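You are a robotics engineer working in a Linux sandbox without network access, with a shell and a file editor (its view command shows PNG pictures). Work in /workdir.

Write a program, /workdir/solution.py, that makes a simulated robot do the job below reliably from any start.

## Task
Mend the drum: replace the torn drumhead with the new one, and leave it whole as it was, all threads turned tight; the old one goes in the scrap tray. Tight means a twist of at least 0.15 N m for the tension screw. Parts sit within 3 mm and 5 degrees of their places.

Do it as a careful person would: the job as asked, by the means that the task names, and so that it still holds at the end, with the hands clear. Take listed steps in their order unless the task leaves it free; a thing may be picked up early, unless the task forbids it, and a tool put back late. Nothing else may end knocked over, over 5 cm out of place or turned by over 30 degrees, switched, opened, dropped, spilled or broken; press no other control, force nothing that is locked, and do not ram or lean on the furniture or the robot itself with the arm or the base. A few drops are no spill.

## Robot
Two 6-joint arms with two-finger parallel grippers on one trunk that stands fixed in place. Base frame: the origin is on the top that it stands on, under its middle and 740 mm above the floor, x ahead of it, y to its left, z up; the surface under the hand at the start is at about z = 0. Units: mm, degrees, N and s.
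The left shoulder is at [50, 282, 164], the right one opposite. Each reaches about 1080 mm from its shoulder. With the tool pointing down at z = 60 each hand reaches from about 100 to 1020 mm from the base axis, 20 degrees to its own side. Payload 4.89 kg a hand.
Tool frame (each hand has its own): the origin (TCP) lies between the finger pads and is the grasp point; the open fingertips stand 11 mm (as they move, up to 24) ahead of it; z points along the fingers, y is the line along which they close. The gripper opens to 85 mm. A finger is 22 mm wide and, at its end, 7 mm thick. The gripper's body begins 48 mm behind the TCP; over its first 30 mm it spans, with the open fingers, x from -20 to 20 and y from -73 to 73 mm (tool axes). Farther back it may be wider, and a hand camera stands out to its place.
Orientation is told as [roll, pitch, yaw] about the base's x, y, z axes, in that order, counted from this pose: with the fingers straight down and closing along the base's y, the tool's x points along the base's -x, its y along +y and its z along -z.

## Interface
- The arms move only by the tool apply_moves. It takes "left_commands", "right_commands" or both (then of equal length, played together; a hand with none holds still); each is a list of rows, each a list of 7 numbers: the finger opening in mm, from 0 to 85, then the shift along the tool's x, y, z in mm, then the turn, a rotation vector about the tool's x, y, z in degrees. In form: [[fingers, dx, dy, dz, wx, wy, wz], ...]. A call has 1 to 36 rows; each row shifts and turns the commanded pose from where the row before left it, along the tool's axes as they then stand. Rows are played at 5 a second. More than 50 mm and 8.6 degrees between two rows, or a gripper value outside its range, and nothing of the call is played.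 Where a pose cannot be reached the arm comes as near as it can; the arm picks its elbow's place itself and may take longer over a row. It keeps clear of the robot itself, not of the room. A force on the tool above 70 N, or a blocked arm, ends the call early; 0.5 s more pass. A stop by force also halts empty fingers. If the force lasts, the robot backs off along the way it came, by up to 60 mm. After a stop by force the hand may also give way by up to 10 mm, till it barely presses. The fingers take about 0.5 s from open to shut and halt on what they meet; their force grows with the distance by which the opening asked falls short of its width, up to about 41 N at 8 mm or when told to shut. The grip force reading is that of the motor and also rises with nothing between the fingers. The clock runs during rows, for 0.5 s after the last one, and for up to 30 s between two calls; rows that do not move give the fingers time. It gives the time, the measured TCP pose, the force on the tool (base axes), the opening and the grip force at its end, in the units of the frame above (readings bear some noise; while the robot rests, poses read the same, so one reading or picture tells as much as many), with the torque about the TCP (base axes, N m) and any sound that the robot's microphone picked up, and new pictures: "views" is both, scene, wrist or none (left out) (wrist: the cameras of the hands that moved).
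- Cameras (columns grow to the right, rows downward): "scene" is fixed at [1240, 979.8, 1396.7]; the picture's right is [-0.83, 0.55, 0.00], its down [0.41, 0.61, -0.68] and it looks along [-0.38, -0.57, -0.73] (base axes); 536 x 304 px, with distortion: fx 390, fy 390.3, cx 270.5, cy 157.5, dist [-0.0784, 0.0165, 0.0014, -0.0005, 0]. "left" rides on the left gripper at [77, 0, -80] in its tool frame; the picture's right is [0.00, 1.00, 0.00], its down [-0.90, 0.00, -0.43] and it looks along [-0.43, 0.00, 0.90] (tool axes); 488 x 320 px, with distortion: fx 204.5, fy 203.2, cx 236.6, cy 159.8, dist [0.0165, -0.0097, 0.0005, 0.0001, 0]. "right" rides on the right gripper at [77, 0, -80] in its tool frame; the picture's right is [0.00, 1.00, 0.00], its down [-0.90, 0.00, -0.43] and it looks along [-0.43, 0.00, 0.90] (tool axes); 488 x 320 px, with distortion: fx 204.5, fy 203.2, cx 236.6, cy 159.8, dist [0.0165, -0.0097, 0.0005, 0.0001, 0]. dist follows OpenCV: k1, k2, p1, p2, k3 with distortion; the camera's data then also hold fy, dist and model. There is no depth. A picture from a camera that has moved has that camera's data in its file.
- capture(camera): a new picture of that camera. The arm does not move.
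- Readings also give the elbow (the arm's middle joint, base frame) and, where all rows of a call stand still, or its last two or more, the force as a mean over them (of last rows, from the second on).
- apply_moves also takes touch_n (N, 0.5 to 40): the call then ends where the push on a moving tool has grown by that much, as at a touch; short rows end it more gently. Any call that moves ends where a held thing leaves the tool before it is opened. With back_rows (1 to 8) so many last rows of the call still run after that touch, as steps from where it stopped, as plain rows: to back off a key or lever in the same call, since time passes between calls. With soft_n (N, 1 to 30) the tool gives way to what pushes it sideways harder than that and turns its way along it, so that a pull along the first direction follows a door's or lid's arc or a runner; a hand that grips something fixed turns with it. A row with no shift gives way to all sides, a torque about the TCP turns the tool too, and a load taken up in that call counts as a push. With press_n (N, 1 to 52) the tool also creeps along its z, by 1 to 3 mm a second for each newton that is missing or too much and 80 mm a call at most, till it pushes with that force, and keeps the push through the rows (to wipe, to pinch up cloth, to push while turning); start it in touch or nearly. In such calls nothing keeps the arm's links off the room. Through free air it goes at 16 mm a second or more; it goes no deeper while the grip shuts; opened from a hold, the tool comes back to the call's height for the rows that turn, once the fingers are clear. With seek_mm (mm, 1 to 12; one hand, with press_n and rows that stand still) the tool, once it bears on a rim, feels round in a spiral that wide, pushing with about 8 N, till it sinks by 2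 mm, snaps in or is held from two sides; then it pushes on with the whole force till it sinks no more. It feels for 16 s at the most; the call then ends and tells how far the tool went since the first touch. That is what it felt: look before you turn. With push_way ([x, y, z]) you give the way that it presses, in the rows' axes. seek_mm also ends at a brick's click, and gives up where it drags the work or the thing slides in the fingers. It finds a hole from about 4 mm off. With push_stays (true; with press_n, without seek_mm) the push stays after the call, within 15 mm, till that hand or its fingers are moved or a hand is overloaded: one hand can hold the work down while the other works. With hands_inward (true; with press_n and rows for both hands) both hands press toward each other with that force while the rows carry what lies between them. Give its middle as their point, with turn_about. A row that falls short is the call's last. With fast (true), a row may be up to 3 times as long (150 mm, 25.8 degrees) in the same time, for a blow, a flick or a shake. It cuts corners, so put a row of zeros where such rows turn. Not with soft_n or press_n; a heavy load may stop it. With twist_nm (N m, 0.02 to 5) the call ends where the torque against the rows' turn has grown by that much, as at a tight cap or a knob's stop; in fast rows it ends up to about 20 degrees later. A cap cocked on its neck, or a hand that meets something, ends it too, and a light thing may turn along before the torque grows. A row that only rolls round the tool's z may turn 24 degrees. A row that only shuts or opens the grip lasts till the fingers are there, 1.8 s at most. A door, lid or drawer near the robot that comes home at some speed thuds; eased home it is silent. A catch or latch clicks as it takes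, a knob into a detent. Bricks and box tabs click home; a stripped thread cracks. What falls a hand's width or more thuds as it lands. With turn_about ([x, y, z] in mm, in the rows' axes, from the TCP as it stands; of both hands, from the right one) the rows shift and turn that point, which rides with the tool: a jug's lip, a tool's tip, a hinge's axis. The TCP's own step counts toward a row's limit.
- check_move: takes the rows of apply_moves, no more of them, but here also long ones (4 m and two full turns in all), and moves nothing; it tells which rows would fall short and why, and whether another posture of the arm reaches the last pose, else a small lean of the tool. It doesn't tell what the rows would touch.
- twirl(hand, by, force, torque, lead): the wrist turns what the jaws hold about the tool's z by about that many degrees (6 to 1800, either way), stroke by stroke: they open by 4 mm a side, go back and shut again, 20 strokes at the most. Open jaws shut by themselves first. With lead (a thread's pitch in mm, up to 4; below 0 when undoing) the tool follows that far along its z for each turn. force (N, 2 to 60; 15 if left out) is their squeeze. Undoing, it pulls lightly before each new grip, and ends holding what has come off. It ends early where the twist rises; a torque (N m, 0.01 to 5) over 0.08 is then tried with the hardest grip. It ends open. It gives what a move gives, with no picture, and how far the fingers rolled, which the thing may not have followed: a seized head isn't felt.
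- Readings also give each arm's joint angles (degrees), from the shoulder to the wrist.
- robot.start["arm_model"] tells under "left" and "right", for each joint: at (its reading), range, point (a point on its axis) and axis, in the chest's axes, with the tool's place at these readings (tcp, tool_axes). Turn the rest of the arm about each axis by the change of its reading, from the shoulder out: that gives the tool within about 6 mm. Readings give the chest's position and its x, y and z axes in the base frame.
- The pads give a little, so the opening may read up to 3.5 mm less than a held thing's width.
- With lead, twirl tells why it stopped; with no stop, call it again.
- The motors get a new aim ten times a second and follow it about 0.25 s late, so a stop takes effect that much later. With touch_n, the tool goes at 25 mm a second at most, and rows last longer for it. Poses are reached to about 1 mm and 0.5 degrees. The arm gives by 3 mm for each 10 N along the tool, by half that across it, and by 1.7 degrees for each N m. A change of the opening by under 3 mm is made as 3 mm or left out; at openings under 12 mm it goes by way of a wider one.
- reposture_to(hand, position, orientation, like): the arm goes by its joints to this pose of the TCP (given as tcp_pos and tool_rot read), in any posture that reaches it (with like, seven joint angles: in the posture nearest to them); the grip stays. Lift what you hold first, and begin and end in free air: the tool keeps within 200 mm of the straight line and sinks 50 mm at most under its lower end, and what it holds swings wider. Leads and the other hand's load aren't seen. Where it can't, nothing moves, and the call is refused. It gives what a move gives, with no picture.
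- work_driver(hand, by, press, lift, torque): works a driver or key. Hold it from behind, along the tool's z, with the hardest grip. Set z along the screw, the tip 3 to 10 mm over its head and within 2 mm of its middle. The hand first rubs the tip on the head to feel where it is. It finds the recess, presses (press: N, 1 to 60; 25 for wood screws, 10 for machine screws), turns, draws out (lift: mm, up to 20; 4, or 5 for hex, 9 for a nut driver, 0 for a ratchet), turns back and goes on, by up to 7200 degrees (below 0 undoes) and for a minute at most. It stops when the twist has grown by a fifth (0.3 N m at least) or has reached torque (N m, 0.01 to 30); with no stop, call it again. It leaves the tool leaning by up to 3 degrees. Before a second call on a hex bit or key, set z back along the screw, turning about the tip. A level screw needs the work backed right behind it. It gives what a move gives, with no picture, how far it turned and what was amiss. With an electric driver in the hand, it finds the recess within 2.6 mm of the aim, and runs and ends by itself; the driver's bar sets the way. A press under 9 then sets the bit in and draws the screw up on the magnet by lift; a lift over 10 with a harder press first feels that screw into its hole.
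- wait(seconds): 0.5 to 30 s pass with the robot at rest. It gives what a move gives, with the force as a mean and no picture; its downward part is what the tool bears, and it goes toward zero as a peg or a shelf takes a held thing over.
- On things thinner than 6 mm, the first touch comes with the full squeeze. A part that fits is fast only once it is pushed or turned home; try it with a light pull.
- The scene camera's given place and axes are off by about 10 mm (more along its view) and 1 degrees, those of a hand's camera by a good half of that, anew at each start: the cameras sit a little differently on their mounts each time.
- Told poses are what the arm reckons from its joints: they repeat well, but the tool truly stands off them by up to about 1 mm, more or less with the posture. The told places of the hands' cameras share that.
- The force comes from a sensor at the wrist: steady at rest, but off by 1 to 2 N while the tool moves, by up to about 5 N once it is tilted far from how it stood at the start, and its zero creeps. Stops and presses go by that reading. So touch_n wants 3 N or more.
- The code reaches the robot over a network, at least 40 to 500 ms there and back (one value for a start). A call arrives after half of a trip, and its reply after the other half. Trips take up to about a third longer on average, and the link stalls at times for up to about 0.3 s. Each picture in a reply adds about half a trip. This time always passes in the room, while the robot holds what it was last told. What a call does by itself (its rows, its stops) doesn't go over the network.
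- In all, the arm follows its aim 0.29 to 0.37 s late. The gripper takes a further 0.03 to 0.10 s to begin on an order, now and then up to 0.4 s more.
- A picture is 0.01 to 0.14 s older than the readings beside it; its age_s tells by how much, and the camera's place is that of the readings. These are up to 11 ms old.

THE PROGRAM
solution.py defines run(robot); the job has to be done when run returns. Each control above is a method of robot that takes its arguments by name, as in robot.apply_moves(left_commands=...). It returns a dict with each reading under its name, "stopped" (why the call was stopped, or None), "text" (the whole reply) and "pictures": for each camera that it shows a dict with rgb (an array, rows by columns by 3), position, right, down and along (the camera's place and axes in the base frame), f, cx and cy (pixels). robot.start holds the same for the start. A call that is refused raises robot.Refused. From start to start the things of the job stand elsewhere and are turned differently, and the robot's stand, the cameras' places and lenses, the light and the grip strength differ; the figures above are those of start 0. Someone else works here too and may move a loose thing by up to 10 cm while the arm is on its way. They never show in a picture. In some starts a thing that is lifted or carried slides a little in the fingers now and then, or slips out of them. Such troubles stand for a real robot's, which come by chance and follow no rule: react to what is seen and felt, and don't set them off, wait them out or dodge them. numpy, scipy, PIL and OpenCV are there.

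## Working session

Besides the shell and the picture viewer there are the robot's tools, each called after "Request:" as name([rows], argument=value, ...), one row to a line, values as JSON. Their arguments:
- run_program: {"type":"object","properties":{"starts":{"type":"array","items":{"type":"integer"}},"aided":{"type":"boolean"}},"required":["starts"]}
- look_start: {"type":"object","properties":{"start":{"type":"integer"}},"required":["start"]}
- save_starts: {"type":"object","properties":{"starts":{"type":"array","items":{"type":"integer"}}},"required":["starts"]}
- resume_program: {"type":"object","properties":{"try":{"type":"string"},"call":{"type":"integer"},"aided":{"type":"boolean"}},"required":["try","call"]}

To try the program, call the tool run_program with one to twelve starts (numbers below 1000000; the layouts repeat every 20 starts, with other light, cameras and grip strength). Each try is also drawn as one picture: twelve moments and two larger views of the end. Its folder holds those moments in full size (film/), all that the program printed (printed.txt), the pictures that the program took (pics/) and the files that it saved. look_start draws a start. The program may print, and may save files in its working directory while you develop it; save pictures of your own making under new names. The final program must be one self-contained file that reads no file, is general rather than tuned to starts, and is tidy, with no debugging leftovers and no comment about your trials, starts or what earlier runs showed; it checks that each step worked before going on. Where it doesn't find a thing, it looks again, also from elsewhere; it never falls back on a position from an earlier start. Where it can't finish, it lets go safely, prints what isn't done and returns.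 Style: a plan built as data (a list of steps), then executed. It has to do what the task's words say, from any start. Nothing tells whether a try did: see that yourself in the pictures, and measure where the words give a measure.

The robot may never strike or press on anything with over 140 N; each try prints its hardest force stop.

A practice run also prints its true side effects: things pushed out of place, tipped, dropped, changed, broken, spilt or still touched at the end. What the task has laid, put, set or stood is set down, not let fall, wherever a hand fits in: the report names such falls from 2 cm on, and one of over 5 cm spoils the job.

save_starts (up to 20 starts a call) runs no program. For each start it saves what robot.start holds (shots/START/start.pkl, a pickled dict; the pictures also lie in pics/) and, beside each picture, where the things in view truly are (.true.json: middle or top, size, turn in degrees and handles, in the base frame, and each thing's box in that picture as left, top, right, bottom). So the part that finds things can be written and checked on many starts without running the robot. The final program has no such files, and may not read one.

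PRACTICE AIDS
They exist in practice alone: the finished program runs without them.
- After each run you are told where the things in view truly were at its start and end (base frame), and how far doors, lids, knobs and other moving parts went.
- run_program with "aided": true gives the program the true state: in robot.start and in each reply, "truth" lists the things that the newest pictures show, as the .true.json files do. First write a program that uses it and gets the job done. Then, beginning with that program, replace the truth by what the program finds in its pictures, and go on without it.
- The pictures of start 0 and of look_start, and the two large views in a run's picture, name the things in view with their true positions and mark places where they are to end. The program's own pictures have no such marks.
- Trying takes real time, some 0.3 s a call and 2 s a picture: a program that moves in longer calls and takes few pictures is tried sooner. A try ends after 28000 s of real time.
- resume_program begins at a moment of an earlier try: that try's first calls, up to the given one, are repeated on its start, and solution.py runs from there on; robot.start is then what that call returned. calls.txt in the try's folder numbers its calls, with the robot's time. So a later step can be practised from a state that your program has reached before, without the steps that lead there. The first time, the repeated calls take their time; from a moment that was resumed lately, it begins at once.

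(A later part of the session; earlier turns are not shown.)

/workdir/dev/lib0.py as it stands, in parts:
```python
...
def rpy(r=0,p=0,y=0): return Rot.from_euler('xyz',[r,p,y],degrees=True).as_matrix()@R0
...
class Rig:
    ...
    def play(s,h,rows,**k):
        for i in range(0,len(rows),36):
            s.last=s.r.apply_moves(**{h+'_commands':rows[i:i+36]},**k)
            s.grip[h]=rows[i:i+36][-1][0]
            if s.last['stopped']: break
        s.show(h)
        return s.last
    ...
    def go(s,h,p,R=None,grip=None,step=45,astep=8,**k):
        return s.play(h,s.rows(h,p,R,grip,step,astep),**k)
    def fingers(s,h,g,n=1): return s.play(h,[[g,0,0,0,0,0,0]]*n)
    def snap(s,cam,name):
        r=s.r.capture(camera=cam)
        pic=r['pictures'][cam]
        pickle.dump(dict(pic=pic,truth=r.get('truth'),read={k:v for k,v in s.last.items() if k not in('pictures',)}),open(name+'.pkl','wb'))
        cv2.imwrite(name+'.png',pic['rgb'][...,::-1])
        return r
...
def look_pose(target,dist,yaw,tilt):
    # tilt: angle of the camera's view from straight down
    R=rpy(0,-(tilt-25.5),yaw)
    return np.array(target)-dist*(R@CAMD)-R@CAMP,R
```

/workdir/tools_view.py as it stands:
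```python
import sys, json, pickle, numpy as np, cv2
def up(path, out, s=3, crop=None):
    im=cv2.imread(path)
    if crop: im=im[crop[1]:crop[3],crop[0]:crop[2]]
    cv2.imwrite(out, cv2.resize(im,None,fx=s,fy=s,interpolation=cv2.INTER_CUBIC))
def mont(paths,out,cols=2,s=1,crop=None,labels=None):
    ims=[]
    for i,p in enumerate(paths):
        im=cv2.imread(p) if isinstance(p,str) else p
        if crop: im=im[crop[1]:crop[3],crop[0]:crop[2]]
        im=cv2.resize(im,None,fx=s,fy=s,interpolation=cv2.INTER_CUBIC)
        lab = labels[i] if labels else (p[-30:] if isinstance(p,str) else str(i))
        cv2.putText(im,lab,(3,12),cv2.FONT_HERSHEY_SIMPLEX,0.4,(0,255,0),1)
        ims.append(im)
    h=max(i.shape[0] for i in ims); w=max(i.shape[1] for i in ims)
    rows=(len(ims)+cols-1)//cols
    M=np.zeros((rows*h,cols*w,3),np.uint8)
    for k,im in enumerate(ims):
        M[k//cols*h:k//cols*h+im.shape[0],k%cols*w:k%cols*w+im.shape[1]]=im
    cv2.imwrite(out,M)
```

Request:
run_program(starts=[1], aided=true)

```text
start 1: the program ran to its end; ended at 36 s after 31 calls; force stops 0; side effects: tom leaflet is still touched; picture: runs/002_start1/film.png
truly, at the start (base frame, mm): small drum middle [614.0, -225.0, 50.0], turned 99.0 degrees; new drumhead middle [410.0, -320.0, 40.0], turned 90.0 degrees; drum hoop middle [614.0, -225.0, 102.0], turned 99.0 degrees; tension screw middle [537.0, -168.0, 94.0], turned 99.0 degrees; tension screw middle [558.0, -302.0, 94.0], turned 99.0 degrees; tension screw middle [692.0, -281.0, 94.0], turned 99.0 degrees; tension screw middle [671.0, -147.0, 94.0], turned 99.0 degrees; torn drumhead middle [614.0, -225.0, 92.0], turned 99.0 degrees; scrap tray top [464.0, 273.0, 5.0], turned 107.0 degrees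; screw stand middle [548.0, 63.0, 23.0], turned 112.0 degrees; scrap tray middle [464.0, 273.0, 14.0], turned 107.0 degrees; drumhead stand middle [410.0, -320.0, 24.0], turned 90.0 degrees
truly, at the end (base frame, mm): small drum middle [614.0, -225.0, 50.0], turned 99.0 degrees; new drumhead middle [411.0, -320.0, 40.0], turned 90.0 degrees; drum hoop middle [614.0, -225.0, 102.0], turned 99.0 degrees; tension screw middle [537.0, -168.0, 94.0], turned 99.0 degrees; tension screw middle [558.0, -302.0, 94.0], turned 99.0 degrees; tension screw middle [692.0, -281.0, 94.0], turned 99.0 degrees; tension screw middle [671.0, -147.0, 94.0], turned 99.0 degrees; torn drumhead middle [614.0, -225.0, 92.0], turned 99.0 degrees; scrap tray top [464.0, 273.0, 5.0], turned 107.0 degrees; scrap tray middle [464.0, 273.0, 14.0], turned 107.0 degrees; screw stand middle [548.0, 63.0, 23.0], turned 112.0 degrees; drumhead stand middle [413.0, -320.0, 24.0], turned 89.0 degrees
 F [-0.1, -0.2, 0.3] T [0.01, -0.05, 0.01] o 85.1 0.0 stop None
 t=14.8 left [500.0, 99.3, 300.1] [-0.1, 0.1, -0.1] F [-0.3, 0.1, 0.3] T [-0.03, -0.05, 0.02] o 85.1 0.0 stop None
 t=16.1 left [499.8, 199.7, 300.5] [-0.1, -0.3, 0.0] F [-0.5, 0.2, 0.0] T [-0.03, -0.09, -0.02] o 85.1 0.0 stop None
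 t=18.2 right [614.0, -224.9, 260.2] [-0.2, 0.0, 0.0] F [-0.5, -0.2, 0.0] T [0.02, -0.06, 0.01] o 85.1 0.1 stop None
 t=19.6 right [614.5, -225.0, 169.4] [0.0, -0.1, 0.0] F [-0.6, 0.1, 0.0] T [-0.02, -0.06, 0.02] o 85.1 0.0 stop None
[ 648.9195295  -225.          194.58026464]
 t=21.1 right [648.7, -225.3, 280.4] [0.1, 25.1, 0.0] F [-0.9, 0.4, 0.8] T [-0.1, -0.18, 0.06] o 85.1 0.1 stop None
 t=22.4 right [648.4, -224.8, 193.8] [0.0, 26.0, 0.0] F [-1.1, 0.4, 1.4] T [-0.07, -0.24, 0.05] o 85.1 0.1 stop None
 t=23.5 right [649.0, -224.9, 281.0] [0.1, 25.1, 0.0] F [-0.9, 0.6, 0.4] T [-0.11, -0.16, 0.07] o 85.1 0.1 stop None
[ 512.81145187 -151.48221644  202.47818334]
 t=26.0 right [511.7, -152.3, 281.2] [0.0, -34.3, -36.1] F [0.5, -1.3, -1.2] T [0.12, 0.04, 0.04] o 85.1 0.1 stop None
 t=27.1 right [513.3, -151.0, 202.2] [-0.1, -34.3, -36.0] F [0.9, -1.1, -0.7] T [0.14, 0.12, 0.01] o 85.1 0.0 stop None
 t=28.3 right [512.4, -151.9, 279.7] [-0.2, -34.7, -35.9] F [0.6, -0.9, -1.1] T [0.1, 0.05, 0.01] o 85.1 0.1 stop None
[591.67564872 -84.04959328 169.05018072]
 t=30.2 right [591.9, -83.3, 280.1] [0.0, -44.2, -80.9] F [0.2, -1.5, -0.8] T [0.12, 0.04, -0.04] o 85.1 0.1 stop None
 t=31.5 right [591.8, -85.1, 169.2] [0.0, -44.9, -80.8] F [0.3, -0.9, -1.0] T [0.04, 0.05, -0.07] o 85.1 0.0 stop None
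 t=32.8 right [591.6, -83.7, 279.9] [0.1, -44.2, -81.0] F [0.6, -0.9, -1.0] T [0.04, 0.08, -0.11] o 85.1 0.1 stop None
[ 699.90867962 -106.75684656  141.18733064]
 t=34.3 right [648.2, -93.7, 285.1] [-1.6, -48.8, -102.3] F [0.2, -0.4, -0.1] T [0.05, 0.04, -0.09] o 85.1 0.0 stop stopped in row 5 (right hand): the arm was blocked (upper arm on something outside); the commanded pose is now the measured one
 t=35.3 right [653.0, -94.6, 276.5] [-0.9, -48.9, -105.2] F [0.2, -0.7, -0.4] T [0.05, 0.05, -0.07] o 85.1 0.1 stop stopped in row 3 (right hand): the arm was blocked (upper arm on something outside); the commanded pose is now the measured one
 t=36.2 right [653.1, -94.2, 282.6] [-0.1, -48.5, -106.3] F [0.0, -0.8, -0.4] T [0.05, 0.01, -0.05] o 85.1 0.0 stop stopped in row 2 (right hand): the arm was blocked (upper arm on something outside); the commanded pose is now the measured one
```

```bash
cd /workdir; ls runs/002_start1 runs/002_start1/*/; head -c 5000 runs/002_start1/printed.txt; cat runs/002_start1/calls.txt | head -20; python3 -c "
from tools_view import *
r='runs/002_start1/'
mont([r+'leaf1.png',r+'leaf2.png'],'v/a.png',1,3)
mont([r+n+'.png' for n in ['d1','d2','d3_0','d3_1','d3_2','d3_3']],'v/b.png',2,2)
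"
```

```text
runs/002_start1:
calls.txt
d1.pkl
d1.png
d2.pkl
d2.png
d3_0.pkl
d3_0.png
d3_1.pkl
d3_1.png
d3_2.pkl
d3_2.png
d3_3.pkl
d3_3.png
film
film.png
leaf1.pkl
leaf1.png
leaf2.pkl
leaf2.png
pics
printed.txt
solution.py

runs/002_start1/film/:
00_0s.png
01_7s.png
02_7s.png
03_12s.png
04_18s.png
05_18s.png
06_24s.png
07_24s.png
08_30s.png
09_35s.png
10_35s.png
11_36s.png

runs/002_start1/pics/:
000_left.json
000_left.png
000_right.json
000_right.png
000_scene.json
000_scene.png
006_left.json
006_left.png
008_left.json
008_left.png
016_right.json
016_right.png
018_right.json
018_right.png
021_right.json
021_right.png
026_right.json
026_right.png
031_right.json
031_right.png
036_right.json
036_right.png
[{'name': 'small drum', 'centre': [614.0, -225.0, 50.0], 'size': [160.0, 160.0, 100.0], 'yaw': 99.0, 'tilt': 0, 'foot_top_z': [0.0, 100.0]}, {'name': 'new drumhead', 'centre': [410.0, -320.0, 40.0], 'size': [170.0, 170.0, 19.0], 'yaw': 90.0, 'tilt': 0, 'foot_top_z': [31.0, 50.0]}, {'name': 'drum hoop', 'centre': [614.0, -225.0, 102.0], 'size': [168.0, 168.0, 20.0], 'yaw': 99.0, 'tilt': 0, 'foot_top_z': [92.0, 113.0]}, {'name': 'tension screw', 'centre': [537.0, -168.0, 94.0], 'size': [25.0, 25.0, 67.0], 'yaw': 99.0, 'tilt': 0, 'foot_top_z': [60.0, 127.0]}, {'name': 'tension screw', 'centre': [558.0, -302.0, 94.0], 'size': [25.0, 25.0, 67.0], 'yaw': 99.0, 'tilt': 0, 'foot_top_z': [60.0, 127.0]}, {'name': 'tension screw', 'centre': [692.0, -281.0, 94.0], 'size': [25.0, 25.0, 67.0], 'yaw': 99.0, 'tilt': 0, 'foot_top_z': [60.0, 127.0]}, {'name': 'tension screw', 'centre': [671.0, -147.0, 94.0], 'size': [25.0, 25.0, 67.0], 'yaw': 99.0, 'tilt': 0, 'foot_top_z': [60.0, 127.0]}, {'name': 'torn drumhead', 'centre': [614.0, -225.0, 92.0], 'size': [170.0, 170.0, 19.0], 'yaw': 99.0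, 'tilt': 0, 'foot_top_z': [83.0, 102.0]}, {'name': 'scrap tray', 'top': [464.0, 273.0, 5.0], 'size': [196.0, 196.0], 'yaw': 107.0}, {'name': 'screw stand', 'centre': [548.0, 63.0, 23.0], 'size': [50.0, 190.0, 45.0], 'yaw': 112.0, 'tilt': 0, 'foot_top_z': [0.0, 45.0]}, {'name': 'scrap tray', 'centre': [464.0, 273.0, 14.0], 'size': [205.0, 205.0, 28.0], 'yaw': 107.0, 'tilt': 0, 'foot_top_z': [0.0, 28.0]}, {'name': 'drumhead stand', 'centre': [410.0, -320.0, 24.0], 'size': [180.0, 180.0, 48.0], 'yaw': 90.0, 'tilt': 0, 'foot_top_z': [0.0, 48.0]}]
 t=1.5 right [449.8, -449.2, 350.3] [0.1, -0.2, 0.0] F [0.1, 0.3, 0.4] T [-0.05, 0.04, 0.02] o 85.1 0.0 stop None
[316.98315854 -48.86401733 255.34464287]
 t=4.4 left [499.9, 100.1, 350.3] [-0.2, 0.1, 84.8] F [0.3, 0.6, -0.4] T [-0.09, 0.04, 0.0] o 85.1 0.1 stop None
 t=6.8 left [501.1, 23.5, 349.3] [0.2, -0.4, 146.7] F [0.1, -0.1, 0.6] T [0.0, 0.04, -0.01] o 85.1 0.1 stop None
 t=7.7 left [498.7, 23.6, 347.5] [0.5, -0.8, 146.7] F [0.4, 0.9, 0.6] T [-0.11, 0.06, -0.02] o 85.1 0.1 stop None
time_s: 7.7
left_tcp_pos: [498.7, 23.6, 347.5]
left_tool_rot: [0.5, -0.8, 146.7]
left_contact_force: [0.4, 0.9, 0.6]
left_torque: [-0.11, 0.06, -0.02]
left_opening: 85.1
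left_grasp_force: 0.1
left_joint angles: [28.8, 11.8, 0.0, 76.5, 87.5, 89.5, 175.5]
left_elbow: [133.0, 371.8, 580.0]
left hand out of reach, approached as far as the arm can: row 1 (row 1: joint 6 at its end (1 is at the shoulder); short by 41.0 mm and 7.0 degrees)
right_tcp_pos: [450.1, -449.7, 350.1]
right_tool_rot: [-0.1, -0.1, 0.0]
right_contact_force: [0.0, 0.3, 0.4]
right_torque: [-0.06, 0.03, 0.01]
right_opening: 85.1
right_grasp_force: 0.0
right_joint angles: [-24.4, -17.0, 0.0, 103.9, 87.0, 90.0, -24.4]
right_elbow: [-49.9, -361.9, 570.2]
left joints allow a turn about the tool's z of: [350.0, 0.0]
chest position: [-0.1, 0.0, 164.2]
chest axes: [[1.0, 0.0, 0.0], [0.0, 1.0, 0.0], [0.0, 0.0, 1.0]]
 t=8.7 left [496.0, 21.8, 346.8] [0.5, -0.8, 146.6] F [0.5, 0.3, 0.0] T [-0.05, 0.08, 0.0] o 85.1 0.1 stop None
 t=9.7 left [497.0, 22.7, 346.9] [0.9, -1.3, 146.6] F [0.6, 0.1, 0.3] T [-0.04, 0.1, 0.0] o 85.1 0.0 stop None
 t=11.9 left [500.1, 99.6, 349.5] [-0.1, 0.1, 84.9] F [-0.1, -0.2, 0.3] T [0.01, -0.05, 0.01] o 85.1 0.0 stop None
 t=14.8 left [500.0, 99.3, 300.1] [-0.1, 0.1, -0.1] F [-0.3, 0.1, 0.3] T [-0.03, -0.05, 0.02] o 85.1 0.0 stop None
 t=16.1 left [499.8, 199.7, 300.5] [-0.1, -0.3, 0.0] F [-0.5, 0.2, 0.0] T [-0.03, -0.09, -0.02] o 85.1 0.0 stop None
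 t=18.2 right [614.0, -224.9, 260.2] [-0.2, 0.0, 0.0] F [-0.5, -0.2, 0.0] T [0.02, -0.06, 0.01] o 85.1 0.1 stop None
 t=19.6 right [614.5, -225.0, 169.4] [0.0, -0.1, 0.0] F [-0.6, 0.1, 0.0] T [-0.02, -0.06, 0.02] o 85.1 0.0 stop None
[ 648.9195295  -225.          194.58026464]
 t=21.1 right [648.7, -225.3, 280.4] [0.1, 25.1, 0.0] F [-0.9, 0.4, 0.8] T [-0.1, -0.18, 0.06] o 85.1 0.1 stop None
 t=22.4 right [648.4, -224.8, 193.8] [0.0, 26.0, 0.0] F [-1.1, 0.4, 1.4] T [-0.07, -0.24, 0.05] o 85.1 0.1 stop None
 t=23.5 right [649.0, -224.9, 281.0] [0.1, 25.1, 0.0] F [-0.9, 0.6, 0.4] T [-0.11, -0.16, 0.07] o 85.1 0.1 stop None
[ 512.81145187 -151.48221644  202.47818334]
 t=26.0 right [511.7, -152.3, 281.2] [0.0, -34.3, -36.1] F [0.5, -1.3, -1.2] T [0.12, 0.04, 0.04] o 85.1 0.1 stop None
 t=27.1 right [513.3, -151.0, 202.2] [-0.1, -34.3, -36.0] F [0.9, -1.1, -0.7] T [0.14, 0.12, 0.01] o 85.1 0.0 stop None
 t=28.3 right [512.4, -151.9, 279.7] [-0.2, -34.7, -35.9] F [0.6, -0.9, -1.1] T [0.1, 0.05, 0.01] o 85.1 0.1 stop None
[591.67564872 -84.04959328 169.05018072]
 t=30.2 right [591.9, -83.3, 280.1] [0.0, -44.2, -80.9] F [0.2, -1.5, -0.8] T [0.12, 0.04, -0.04] o 85.1 0.1 stop None
 t=31.5 right [591.8, -85.1, 169.2] [0.0, -44.9, -80.8] F [0.3, -0.9, -1.0] T [0.04, 0.05, -0.07] o 85.1 0.0 stop None
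 t=32.8 right [591.6, -83.7, 279.9] [0.1, -44.2, -81.0] F [0.6, -0.9, -1.0] T [0.04, 0.08, -0.11] o 85.1 1 1.5 s apply_moves
2 4.4 s apply_moves
3 6.8 s apply_moves
4 7.7 s apply_moves
5 7.8 s capture
6 8.7 s apply_moves
7 8.8 s capture
8 9.7 s apply_moves
9 11.9 s apply_moves
10 14.8 s apply_moves
11 16.1 s apply_moves
12 18.2 s apply_moves
13 18.3 s capture
14 19.6 s apply_moves
15 19.6 s capture
16 21.1 s apply_moves
17 22.4 s apply_moves
18 22.4 s capture
19 23.5 s apply_moves
20 26.0 s apply_moves
```

View /workdir/v/a.png

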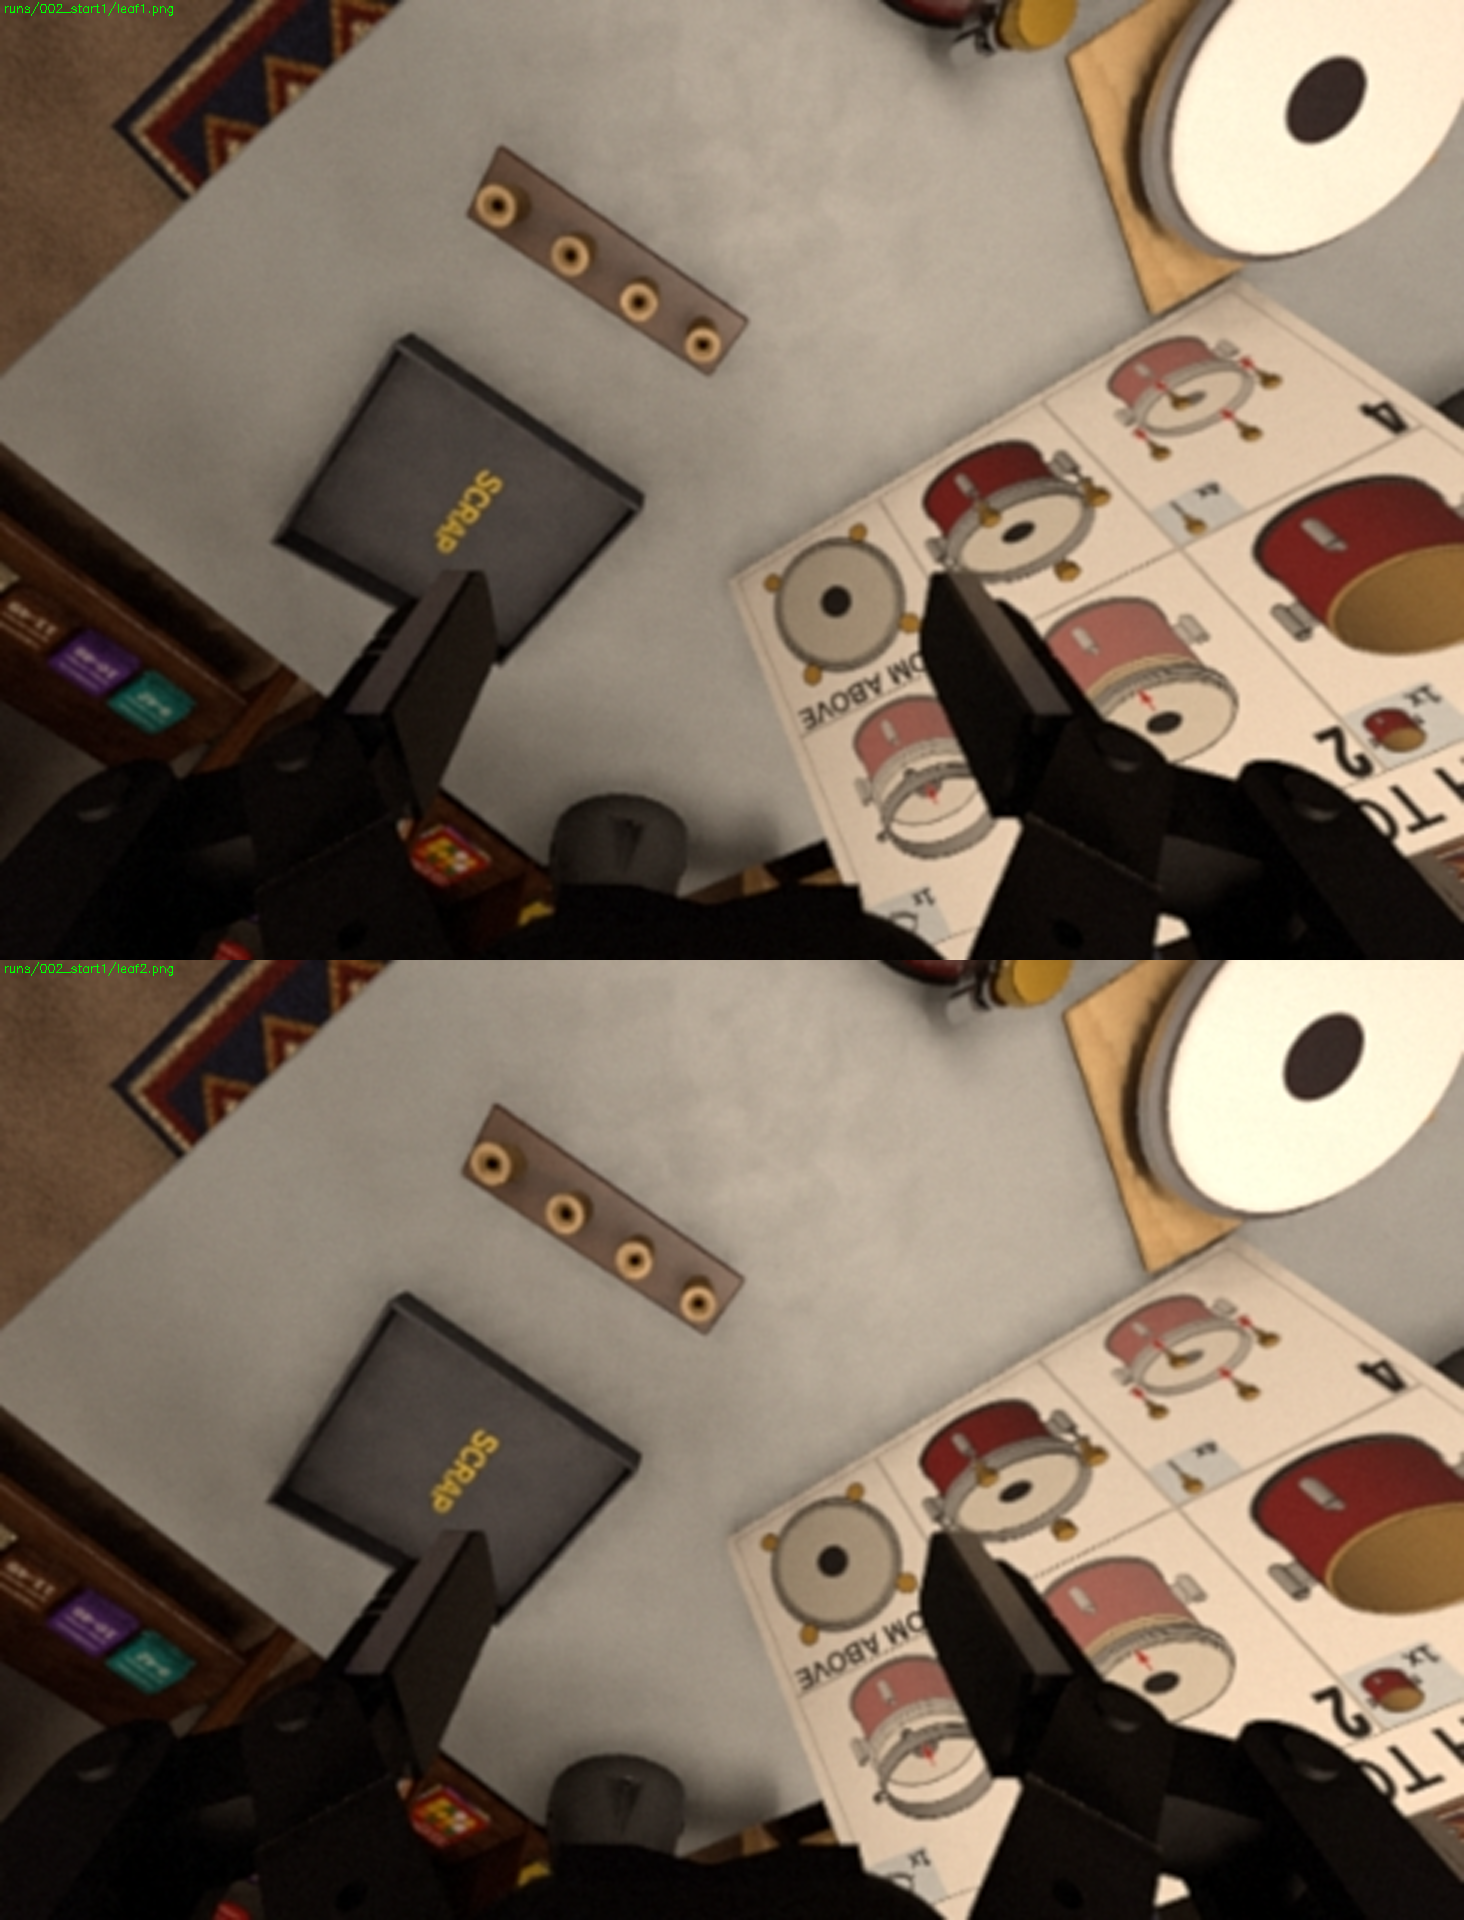

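View /workdir/v/b.png

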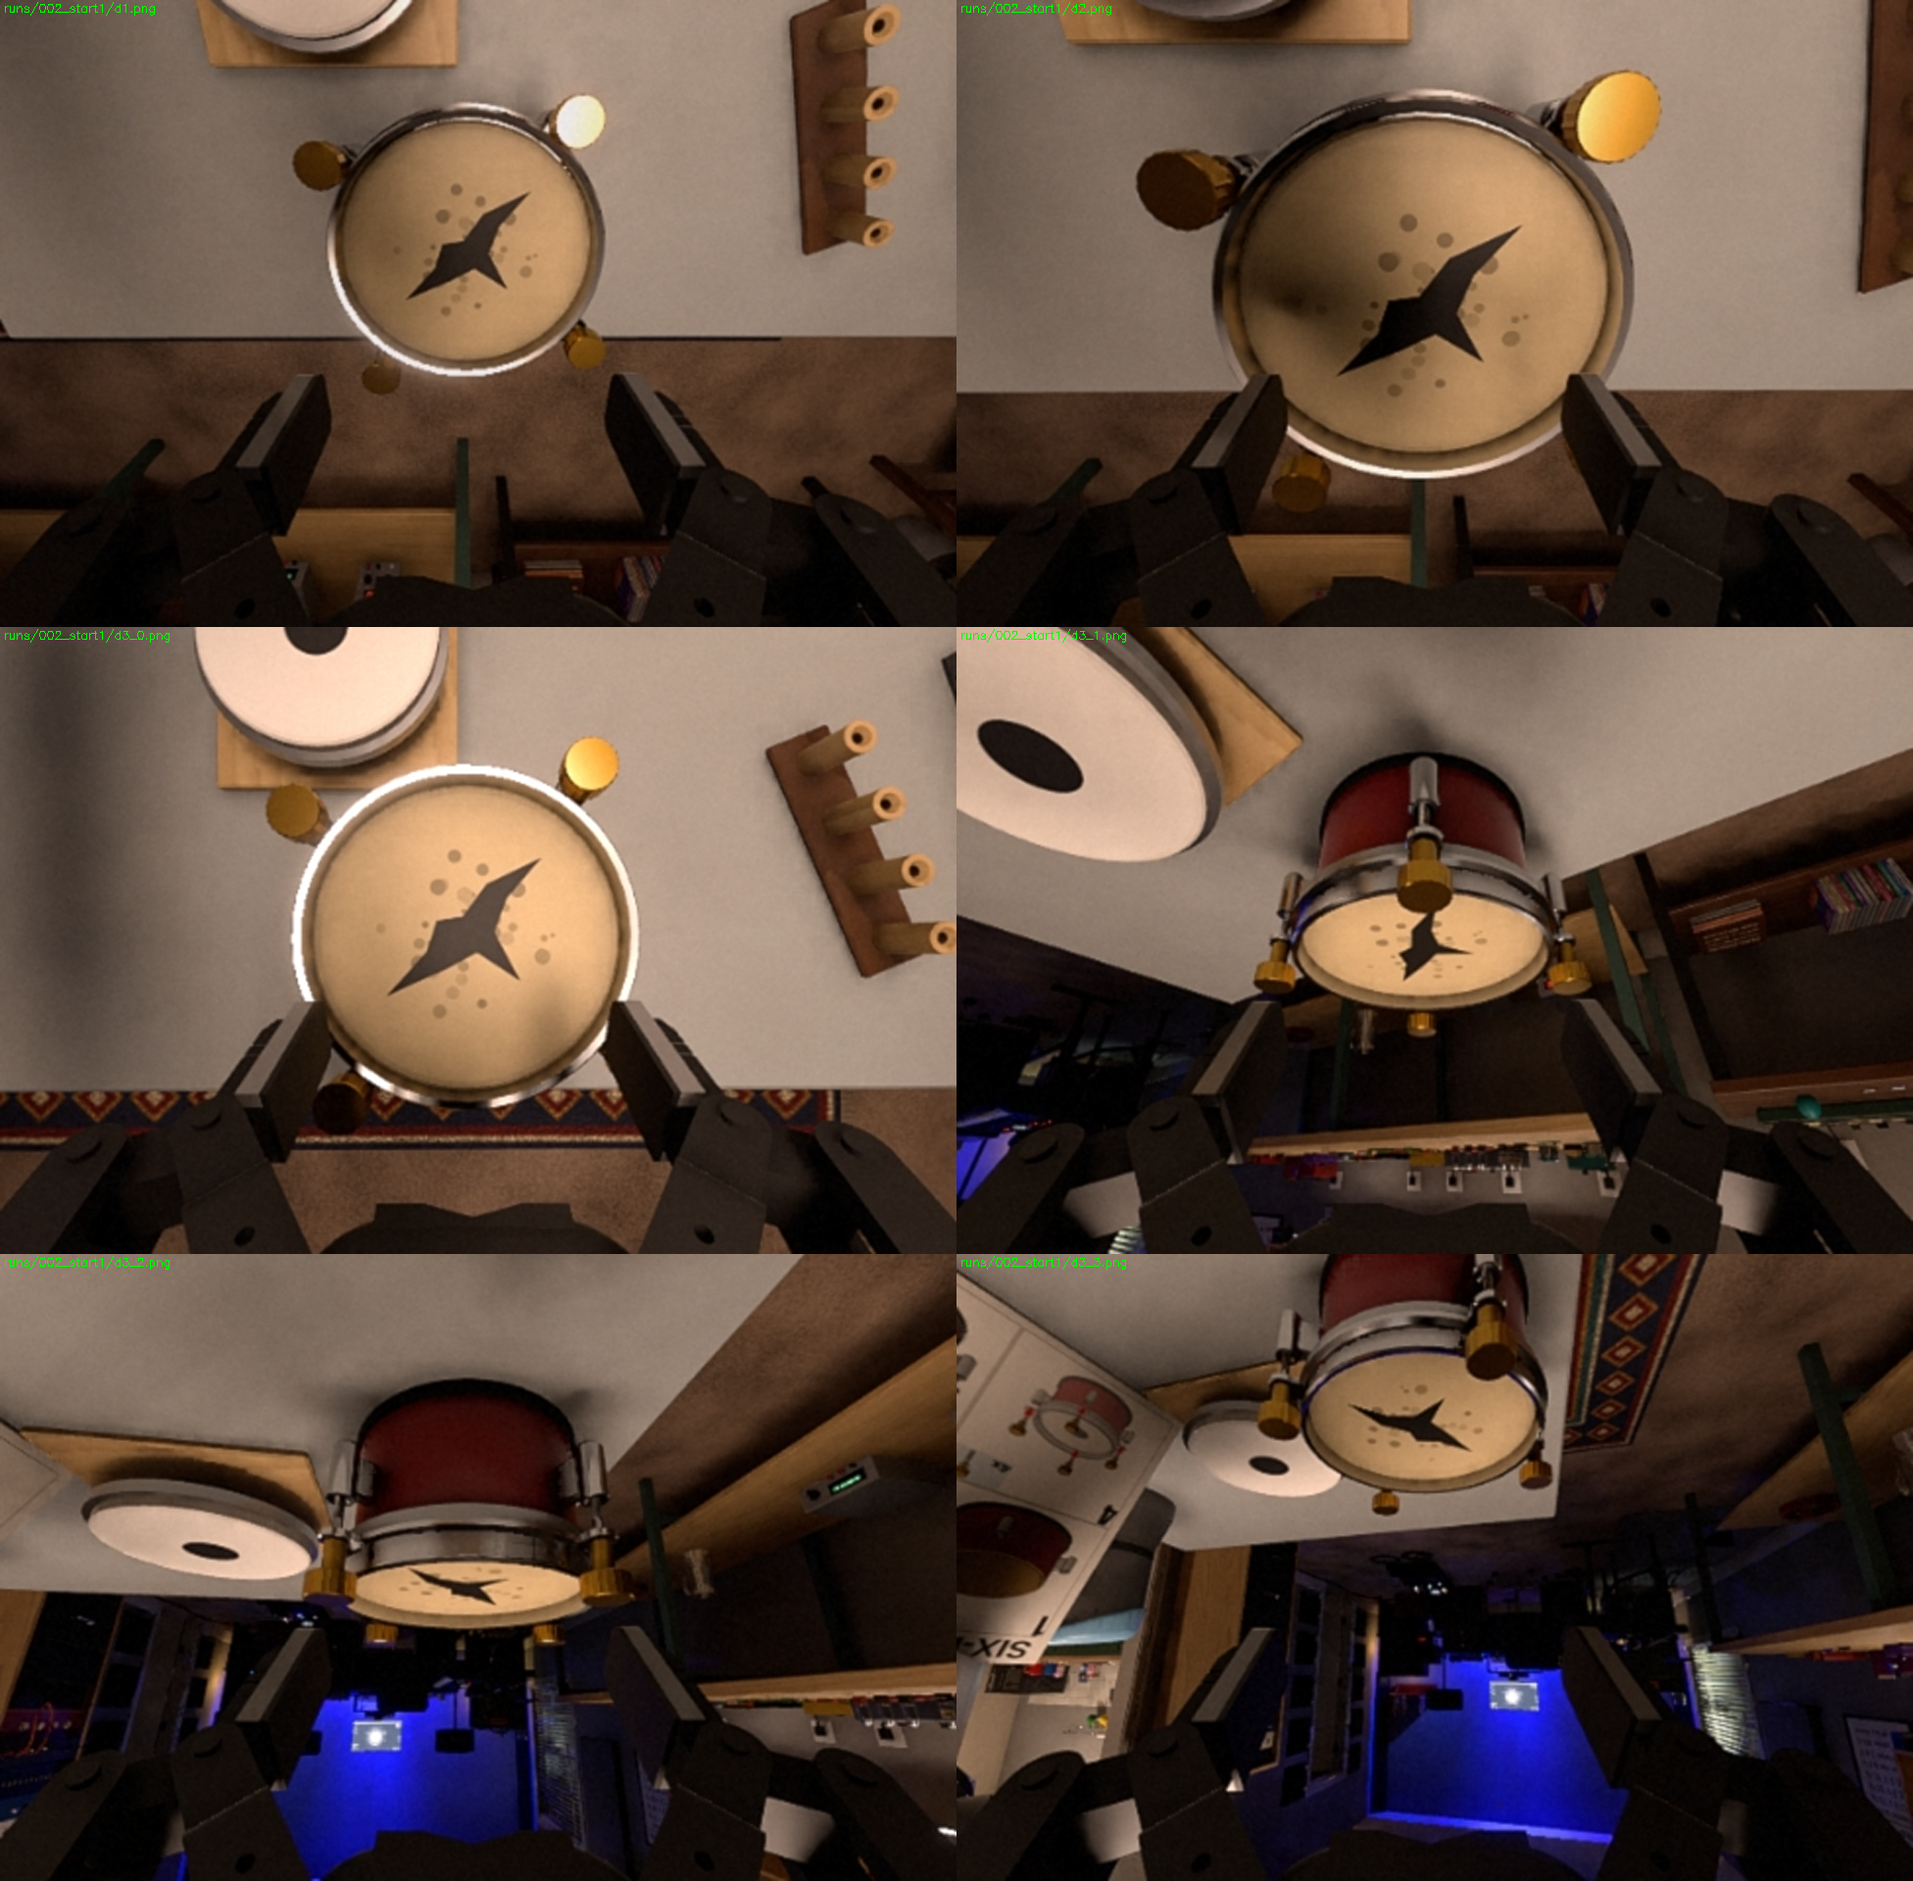

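View /workdir/runs/002_start1/film.png

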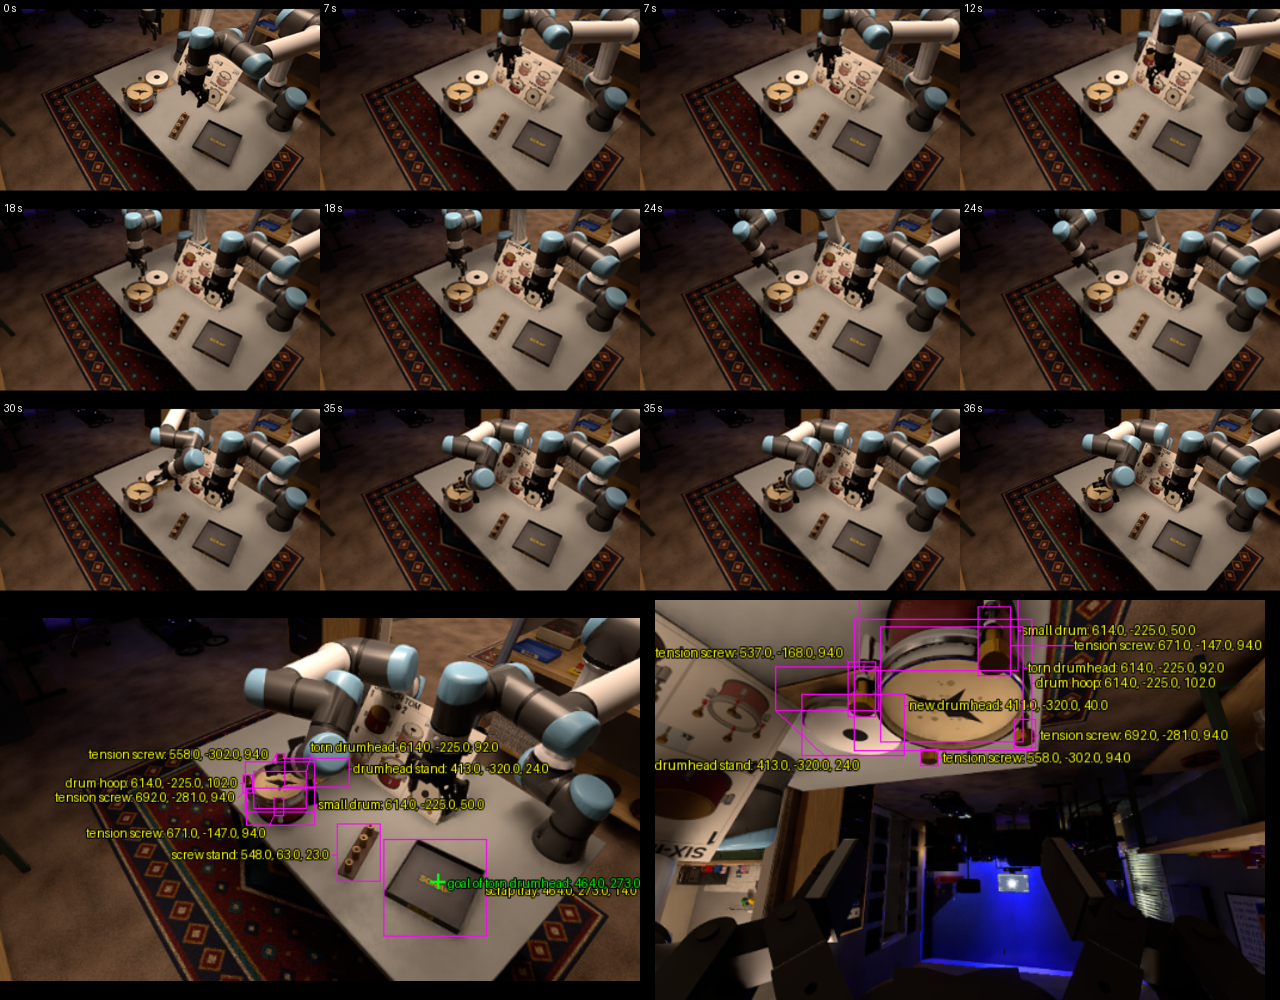

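```bash
cd /workdir; cat > dev/e2.py <<'EOF'
def run(robot):
    g=Rig(robot)
    T=lambda n:[t for t in robot.start['truth'] if t['name']==n and 'centre' in t]
    d=T('small drum')[0]; c=np.array(d['centre']); 
    sc=[np.array(t['centre']) for t in T('tension screw')]
    s=min(sc,key=lambda p:p[0]-p[1]*0.5)
    print('screw',s)
    h='right'
    # watcher
    p,R=look_pose([s[0],s[1],105],200,-75,75); print(p)
    g.go('left',[p[0],p[1]+30,280],R); g.go('left',p+[0,0,10],R)
    ang=np.degrees(np.arctan2(*(c-s)[1::-1]))
    print('ang',ang)
    R=rpy(0,0,ang)
    g.go(h,[s[0],s[1],200],R,grip=45)
    for i in range(3): g.go(h,[s[0],s[1],200],R)
    for dx in (0.3,0.3,0.3,0.3,-0.3,-0.3,-0.3,-0.3,0,0): g.play(h,[[45,dx,0,0,0,0,0]])
    g.snap(h,'a0'); g.snap('left','w0')
    g.go(h,[s[0],s[1],138.5],R,touch_n=6)
    g.go(h,[s[0],s[1],138.5],R,touch_n=6)
    g.snap(h,'a1'); g.snap('left','w1')
    g.fingers(h,0,3)
    g.snap(h,'a2'); r=g.snap('left','w2'); print(r['truth'])
    for k in range(4):
        g.last=robot.twirl(hand=h,by=-360,force=40,lead=-1.0); print(g.last['text'])
        r=g.snap('left',f'w3_{k}'); print([t for t in r['truth'] if 'screw' in t['name'] or 'small' in t['name']])
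EOF
cat dev/lib0.py dev/e2.py > solution.py
```

```text
(no output)
```

Request:
run_program(starts=[0], aided=true)

```text
start 0: the program ran to its end; ended at 161 s after 33 calls; force stops 0; side effects: none; picture: runs/003_start0/film.png
truly, at the start (base frame, mm): small drum middle [576.0, -76.0, 50.0], turned 91.0 degrees; new drumhead middle [446.0, -312.0, 40.0], turned 84.0 degrees; drum hoop middle [576.0, -76.0, 102.0], turned 91.0 degrees; tension screw middle [506.0, -9.0, 94.0], turned 91.0 degrees; tension screw middle [509.0, -145.0, 94.0], turned 91.0 degrees; tension screw middle [645.0, -142.0, 94.0], turned 91.0 degrees; tension screw middle [642.0, -6.0, 94.0], turned 91.0 degrees; torn drumhead middle [576.0, -76.0, 92.0], turned 91.0 degrees; scrap tray top [468.0, 286.0, 5.0], turned 83.0 degrees; scrap tray middle [468.0, 286.0, 14.0], turned 83.0 degrees; screw stand middle [466.0, 64.0, 23.0], turned 81.0 degrees; drumhead stand middle [446.0, -312.0, 24.0], turned 84.0 degrees
truly, at the end (base frame, mm): small drum middle [575.0, -76.0, 50.0], turned 91.0 degrees; new drumhead middle [446.0, -312.0, 40.0], turned 84.0 degrees; drum hoop middle [575.0, -76.0, 102.0], turned 91.0 degrees; tension screw middle [506.0, -9.0, 98.0], turned 90.0 degrees; tension screw middle [509.0, -145.0, 94.0], turned 91.0 degrees; tension screw middle [645.0, -142.0, 94.0], turned 91.0 degrees; tension screw middle [642.0, -7.0, 94.0], turned 91.0 degrees; torn drumhead middle [575.0, -76.0, 92.0], turned 91.0 degrees; scrap tray top [468.0, 286.0, 5.0], turned 83.0 degrees; screw stand middle [466.0, 64.0, 23.0], turned 81.0 degrees; scrap tray middle [468.0, 286.0, 14.0], turned 83.0 degrees; drum leaflet middle [200.0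, -75.0, 133.0], turned 90.0 degrees; drumhead stand middle [446.0, -312.0, 24.0], turned 84.0 degrees
 1.0]]
fingers rolled: -360.0
strokes: 3
[{'name': 'small drum', 'centre': [575.0, -76.0, 50.0], 'size': [160.0, 160.0, 100.0], 'yaw': 91.0, 'tilt': 0, 'foot_top_z': [0.0, 100.0]}, {'name': 'tension screw', 'centre': [506.0, -9.0, 97.0], 'size': [25.0, 25.0, 67.0], 'yaw': 90.0, 'tilt': 0, 'foot_top_z': [63.0, 130.0]}, {'name': 'tension screw', 'centre': [509.0, -145.0, 94.0], 'size': [25.0, 25.0, 67.0], 'yaw': 91.0, 'tilt': 0, 'foot_top_z': [60.0, 127.0]}, {'name': 'tension screw', 'centre': [645.0, -142.0, 94.0], 'size': [25.0, 25.0, 67.0], 'yaw': 91.0, 'tilt': 0, 'foot_top_z': [60.0, 127.0]}, {'name': 'tension screw', 'centre': [642.0, -7.0, 94.0], 'size': [25.0, 25.0, 67.0], 'yaw': 91.0, 'tilt': 0, 'foot_top_z': [60.0, 127.0]}, {'name': 'screw stand', 'centre': [466.0, 64.0, 23.0], 'size': [50.0, 190.0, 45.0], 'yaw': 81.0, 'tilt': 0, 'foot_top_z': [0.0, 45.0]}]
time_s: 160.9
left_tcp_pos: [484.1, 70.3, 171.9]
left_tool_rot: [-0.6, -49.6, -74.8]
left_contact_force: [2.7, -1.1, 1.3]
left_mean force: [2.8, -0.96, 1.02]
left_torque: [0.23, 0.26, -0.22]
left_opening: 85.2
left_grasp_force: 0.0
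left_joint angles: [5.5, 5.7, 0.0, 133.2, 160.7, 44.3, -60.2]
left_elbow: [101.1, 409.2, 586.9]
right_tcp_pos: [506.7, -9.2, 141.9]
right_tool_rot: [1.4, -1.0, 135.2]
right_contact_force: [0.3, 0.0, -0.4]
right_mean force: [0.25, -0.15, -0.28]
right_torque: [0.01, 0.04, 0.01]
right_opening: 36.0
right_grasp_force: 0.0
right_joint angles: [29.6, 20.3, 0.0, 96.3, 115.0, 89.4, -105.6]
right_elbow: [185.1, -341.1, 563.2]
chest position: [-0.2, -0.1, 164.1]
chest axes: [[1.0, 0.0, 0.0], [0.0, 1.0, 0.0], [0.0, 0.0, 1.0]]
fingers rolled: -360.0
strokes: 3
[{'name': 'small drum', 'centre': [575.0, -76.0, 50.0], 'size': [160.0, 160.0, 100.0], 'yaw': 91.0, 'tilt': 0, 'foot_top_z': [0.0, 100.0]}, {'name': 'tension screw', 'centre': [506.0, -9.0, 98.0], 'size': [25.0, 25.0, 67.0], 'yaw': 90.0, 'tilt': 0, 'foot_top_z': [64.0, 131.0]}, {'name': 'tension screw', 'centre': [509.0, -145.0, 94.0], 'size': [25.0, 25.0, 67.0], 'yaw': 91.0, 'tilt': 0, 'foot_top_z': [60.0, 127.0]}, {'name': 'tension screw', 'centre': [645.0, -142.0, 94.0], 'size': [25.0, 25.0, 67.0], 'yaw': 91.0, 'tilt': 0, 'foot_top_z': [60.0, 127.0]}, {'name': 'tension screw', 'centre': [642.0, -7.0, 94.0], 'size': [25.0, 25.0, 67.0], 'yaw': 91.0, 'tilt': 0, 'foot_top_z': [60.0, 127.0]}, {'name': 'screw stand', 'centre': [466.0, 64.0, 23.0], 'size': [50.0, 190.0, 45.0], 'yaw': 81.0, 'tilt': 0, 'foot_top_z': [0.0, 45.0]}]
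```

```bash
cd /workdir; r=runs/003_start0; grep -E "^ t=|^screw|^ang|right_tcp|right_tool|right_open|time_s|rolled|strokes" $r/printed.txt | cut -c1-170; python3 -c "
from tools_view import *
r='$r/'
mont([r+n+'.png' for n in ['a0','a2','w0','w2']],'v/a.png',2,1.5)
mont([cv2.imread(r+n+'.png')[::-1,::-1] for n in ['w0','w2','w3_3']],'v/b.png',3,6,(200,100,300,220))
"
```

```text
screw [506.  -9.  94.]
 t=2.9 left [484.6, 101.1, 281.1] [0.4, -49.6, -75.1] F [1.9, -1.1, 1.0] T [0.21, 0.2, -0.16] o 85.2 0.0 stop None
 t=4.2 left [484.0, 70.0, 171.6] [-0.6, -49.6, -74.8] F [2.8, -0.8, 0.4] T [0.11, 0.26, -0.24] o 85.2 0.1 stop None
ang -43.74554837731847
 t=6.5 right [505.5, -8.9, 199.0] [-0.1, -0.1, -43.8] F [0.1, -0.3, 0.3] T [0.06, -0.02, 0.0] o 45.1 0.0 stop None
 t=7.5 right [506.6, -8.9, 200.8] [0.1, 0.0, -43.8] F [-0.1, -0.1, -0.2] T [0.04, -0.03, 0.0] o 45.1 0.0 stop None
 t=8.5 right [505.7, -9.4, 199.6] [0.0, 0.0, -43.8] F [0.2, -0.1, -0.3] T [0.01, 0.04, -0.01] o 45.1 0.0 stop None
 t=9.5 right [505.2, -9.1, 199.6] [0.1, 0.0, -43.8] F [0.0, -0.2, 0.0] T [0.04, 0.0, 0.01] o 45.1 0.0 stop None
 t=10.4 right [505.9, -8.2, 199.7] [0.1, 0.0, -43.8] F [0.1, -0.4, 0.2] T [0.07, 0.01, 0.0] o 45.1 0.0 stop None
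 t=11.3 right [505.9, -8.3, 199.6] [0.1, 0.0, -43.8] F [-0.2, -0.2, -0.1] T [0.05, -0.02, 0.01] o 45.1 0.1 stop None
 t=12.3 right [505.9, -8.3, 199.6] [0.1, 0.0, -43.8] F [0.0, -0.1, 0.2] T [0.03, 0.0, 0.0] o 45.1 0.0 stop None
 t=13.2 right [505.0, -7.7, 199.6] [0.1, 0.0, -43.8] F [0.3, -0.9, 0.3] T [0.15, 0.03, 0.01] o 45.1 0.0 stop None
 t=14.1 right [505.1, -7.7, 199.7] [0.1, 0.0, -43.8] F [0.4, -0.5, 0.1] T [0.08, 0.06, 0.01] o 45.1 0.0 stop None
 t=15.1 right [506.1, -8.4, 200.7] [0.1, 0.0, -43.8] F [-0.1, -0.5, 0.1] T [0.09, 0.0, 0.01] o 45.1 0.0 stop None
 t=16.0 right [506.0, -8.4, 200.6] [0.1, 0.0, -43.8] F [-0.1, -0.2, 0.0] T [0.03, 0.0, 0.01] o 45.1 0.2 stop None
 t=16.9 right [506.0, -8.4, 200.6] [0.1, 0.0, -43.8] F [-0.1, -0.4, 0.1] T [0.06, -0.01, 0.0] o 45.1 0.1 stop None
 t=17.9 right [506.0, -8.4, 200.6] [0.1, 0.0, -43.8] F [0.2, 0.0, 0.0] T [0.03, 0.06, 0.01] o 45.1 0.1 stop None
 t=18.8 right [506.0, -8.4, 200.6] [0.1, 0.0, -43.8] F [0.2, -0.2, 0.2] T [0.05, 0.04, 0.01] o 45.1 0.0 stop None
 t=22.3 right [505.1, -9.7, 138.0] [0.1, 0.0, -43.8] F [0.2, 0.4, 0.4] T [-0.03, 0.02, 0.02] o 45.1 0.0 stop None
 t=23.3 right [506.9, -9.3, 138.3] [0.1, 0.0, -43.8] F [-0.5, -0.1, 0.1] T [0.03, -0.06, 0.01] o 45.1 0.1 stop None
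 t=25.1 right [506.7, -9.6, 138.4] [-0.2, -0.1, -43.5] F [-1.6, -1.0, 0.6] T [-0.07, 0.01, 0.09] o 24.0 41.1 stop None
time_s: 58.9
right_tcp_pos: [506.6, -9.4, 139.4]
right_tool_rot: [-0.1, 0.1, 135.8]
right_opening: 36.0
fingers rolled: -360.0
strokes: 4
time_s: 92.9
right_tcp_pos: [506.4, -9.9, 140.6]
right_tool_rot: [-0.4, -0.4, 135.5]
right_opening: 36.0
fingers rolled: -360.0
strokes: 3
time_s: 126.5
right_tcp_pos: [506.4, -9.4, 141.4]
right_tool_rot: [0.4, -1.0, 135.2]
right_opening: 36.0
fingers rolled: -360.0
strokes: 3
time_s: 160.9
right_tcp_pos: [506.7, -9.2, 141.9]
right_tool_rot: [1.4, -1.0, 135.2]
right_opening: 36.0
fingers rolled: -360.0
strokes: 3
```

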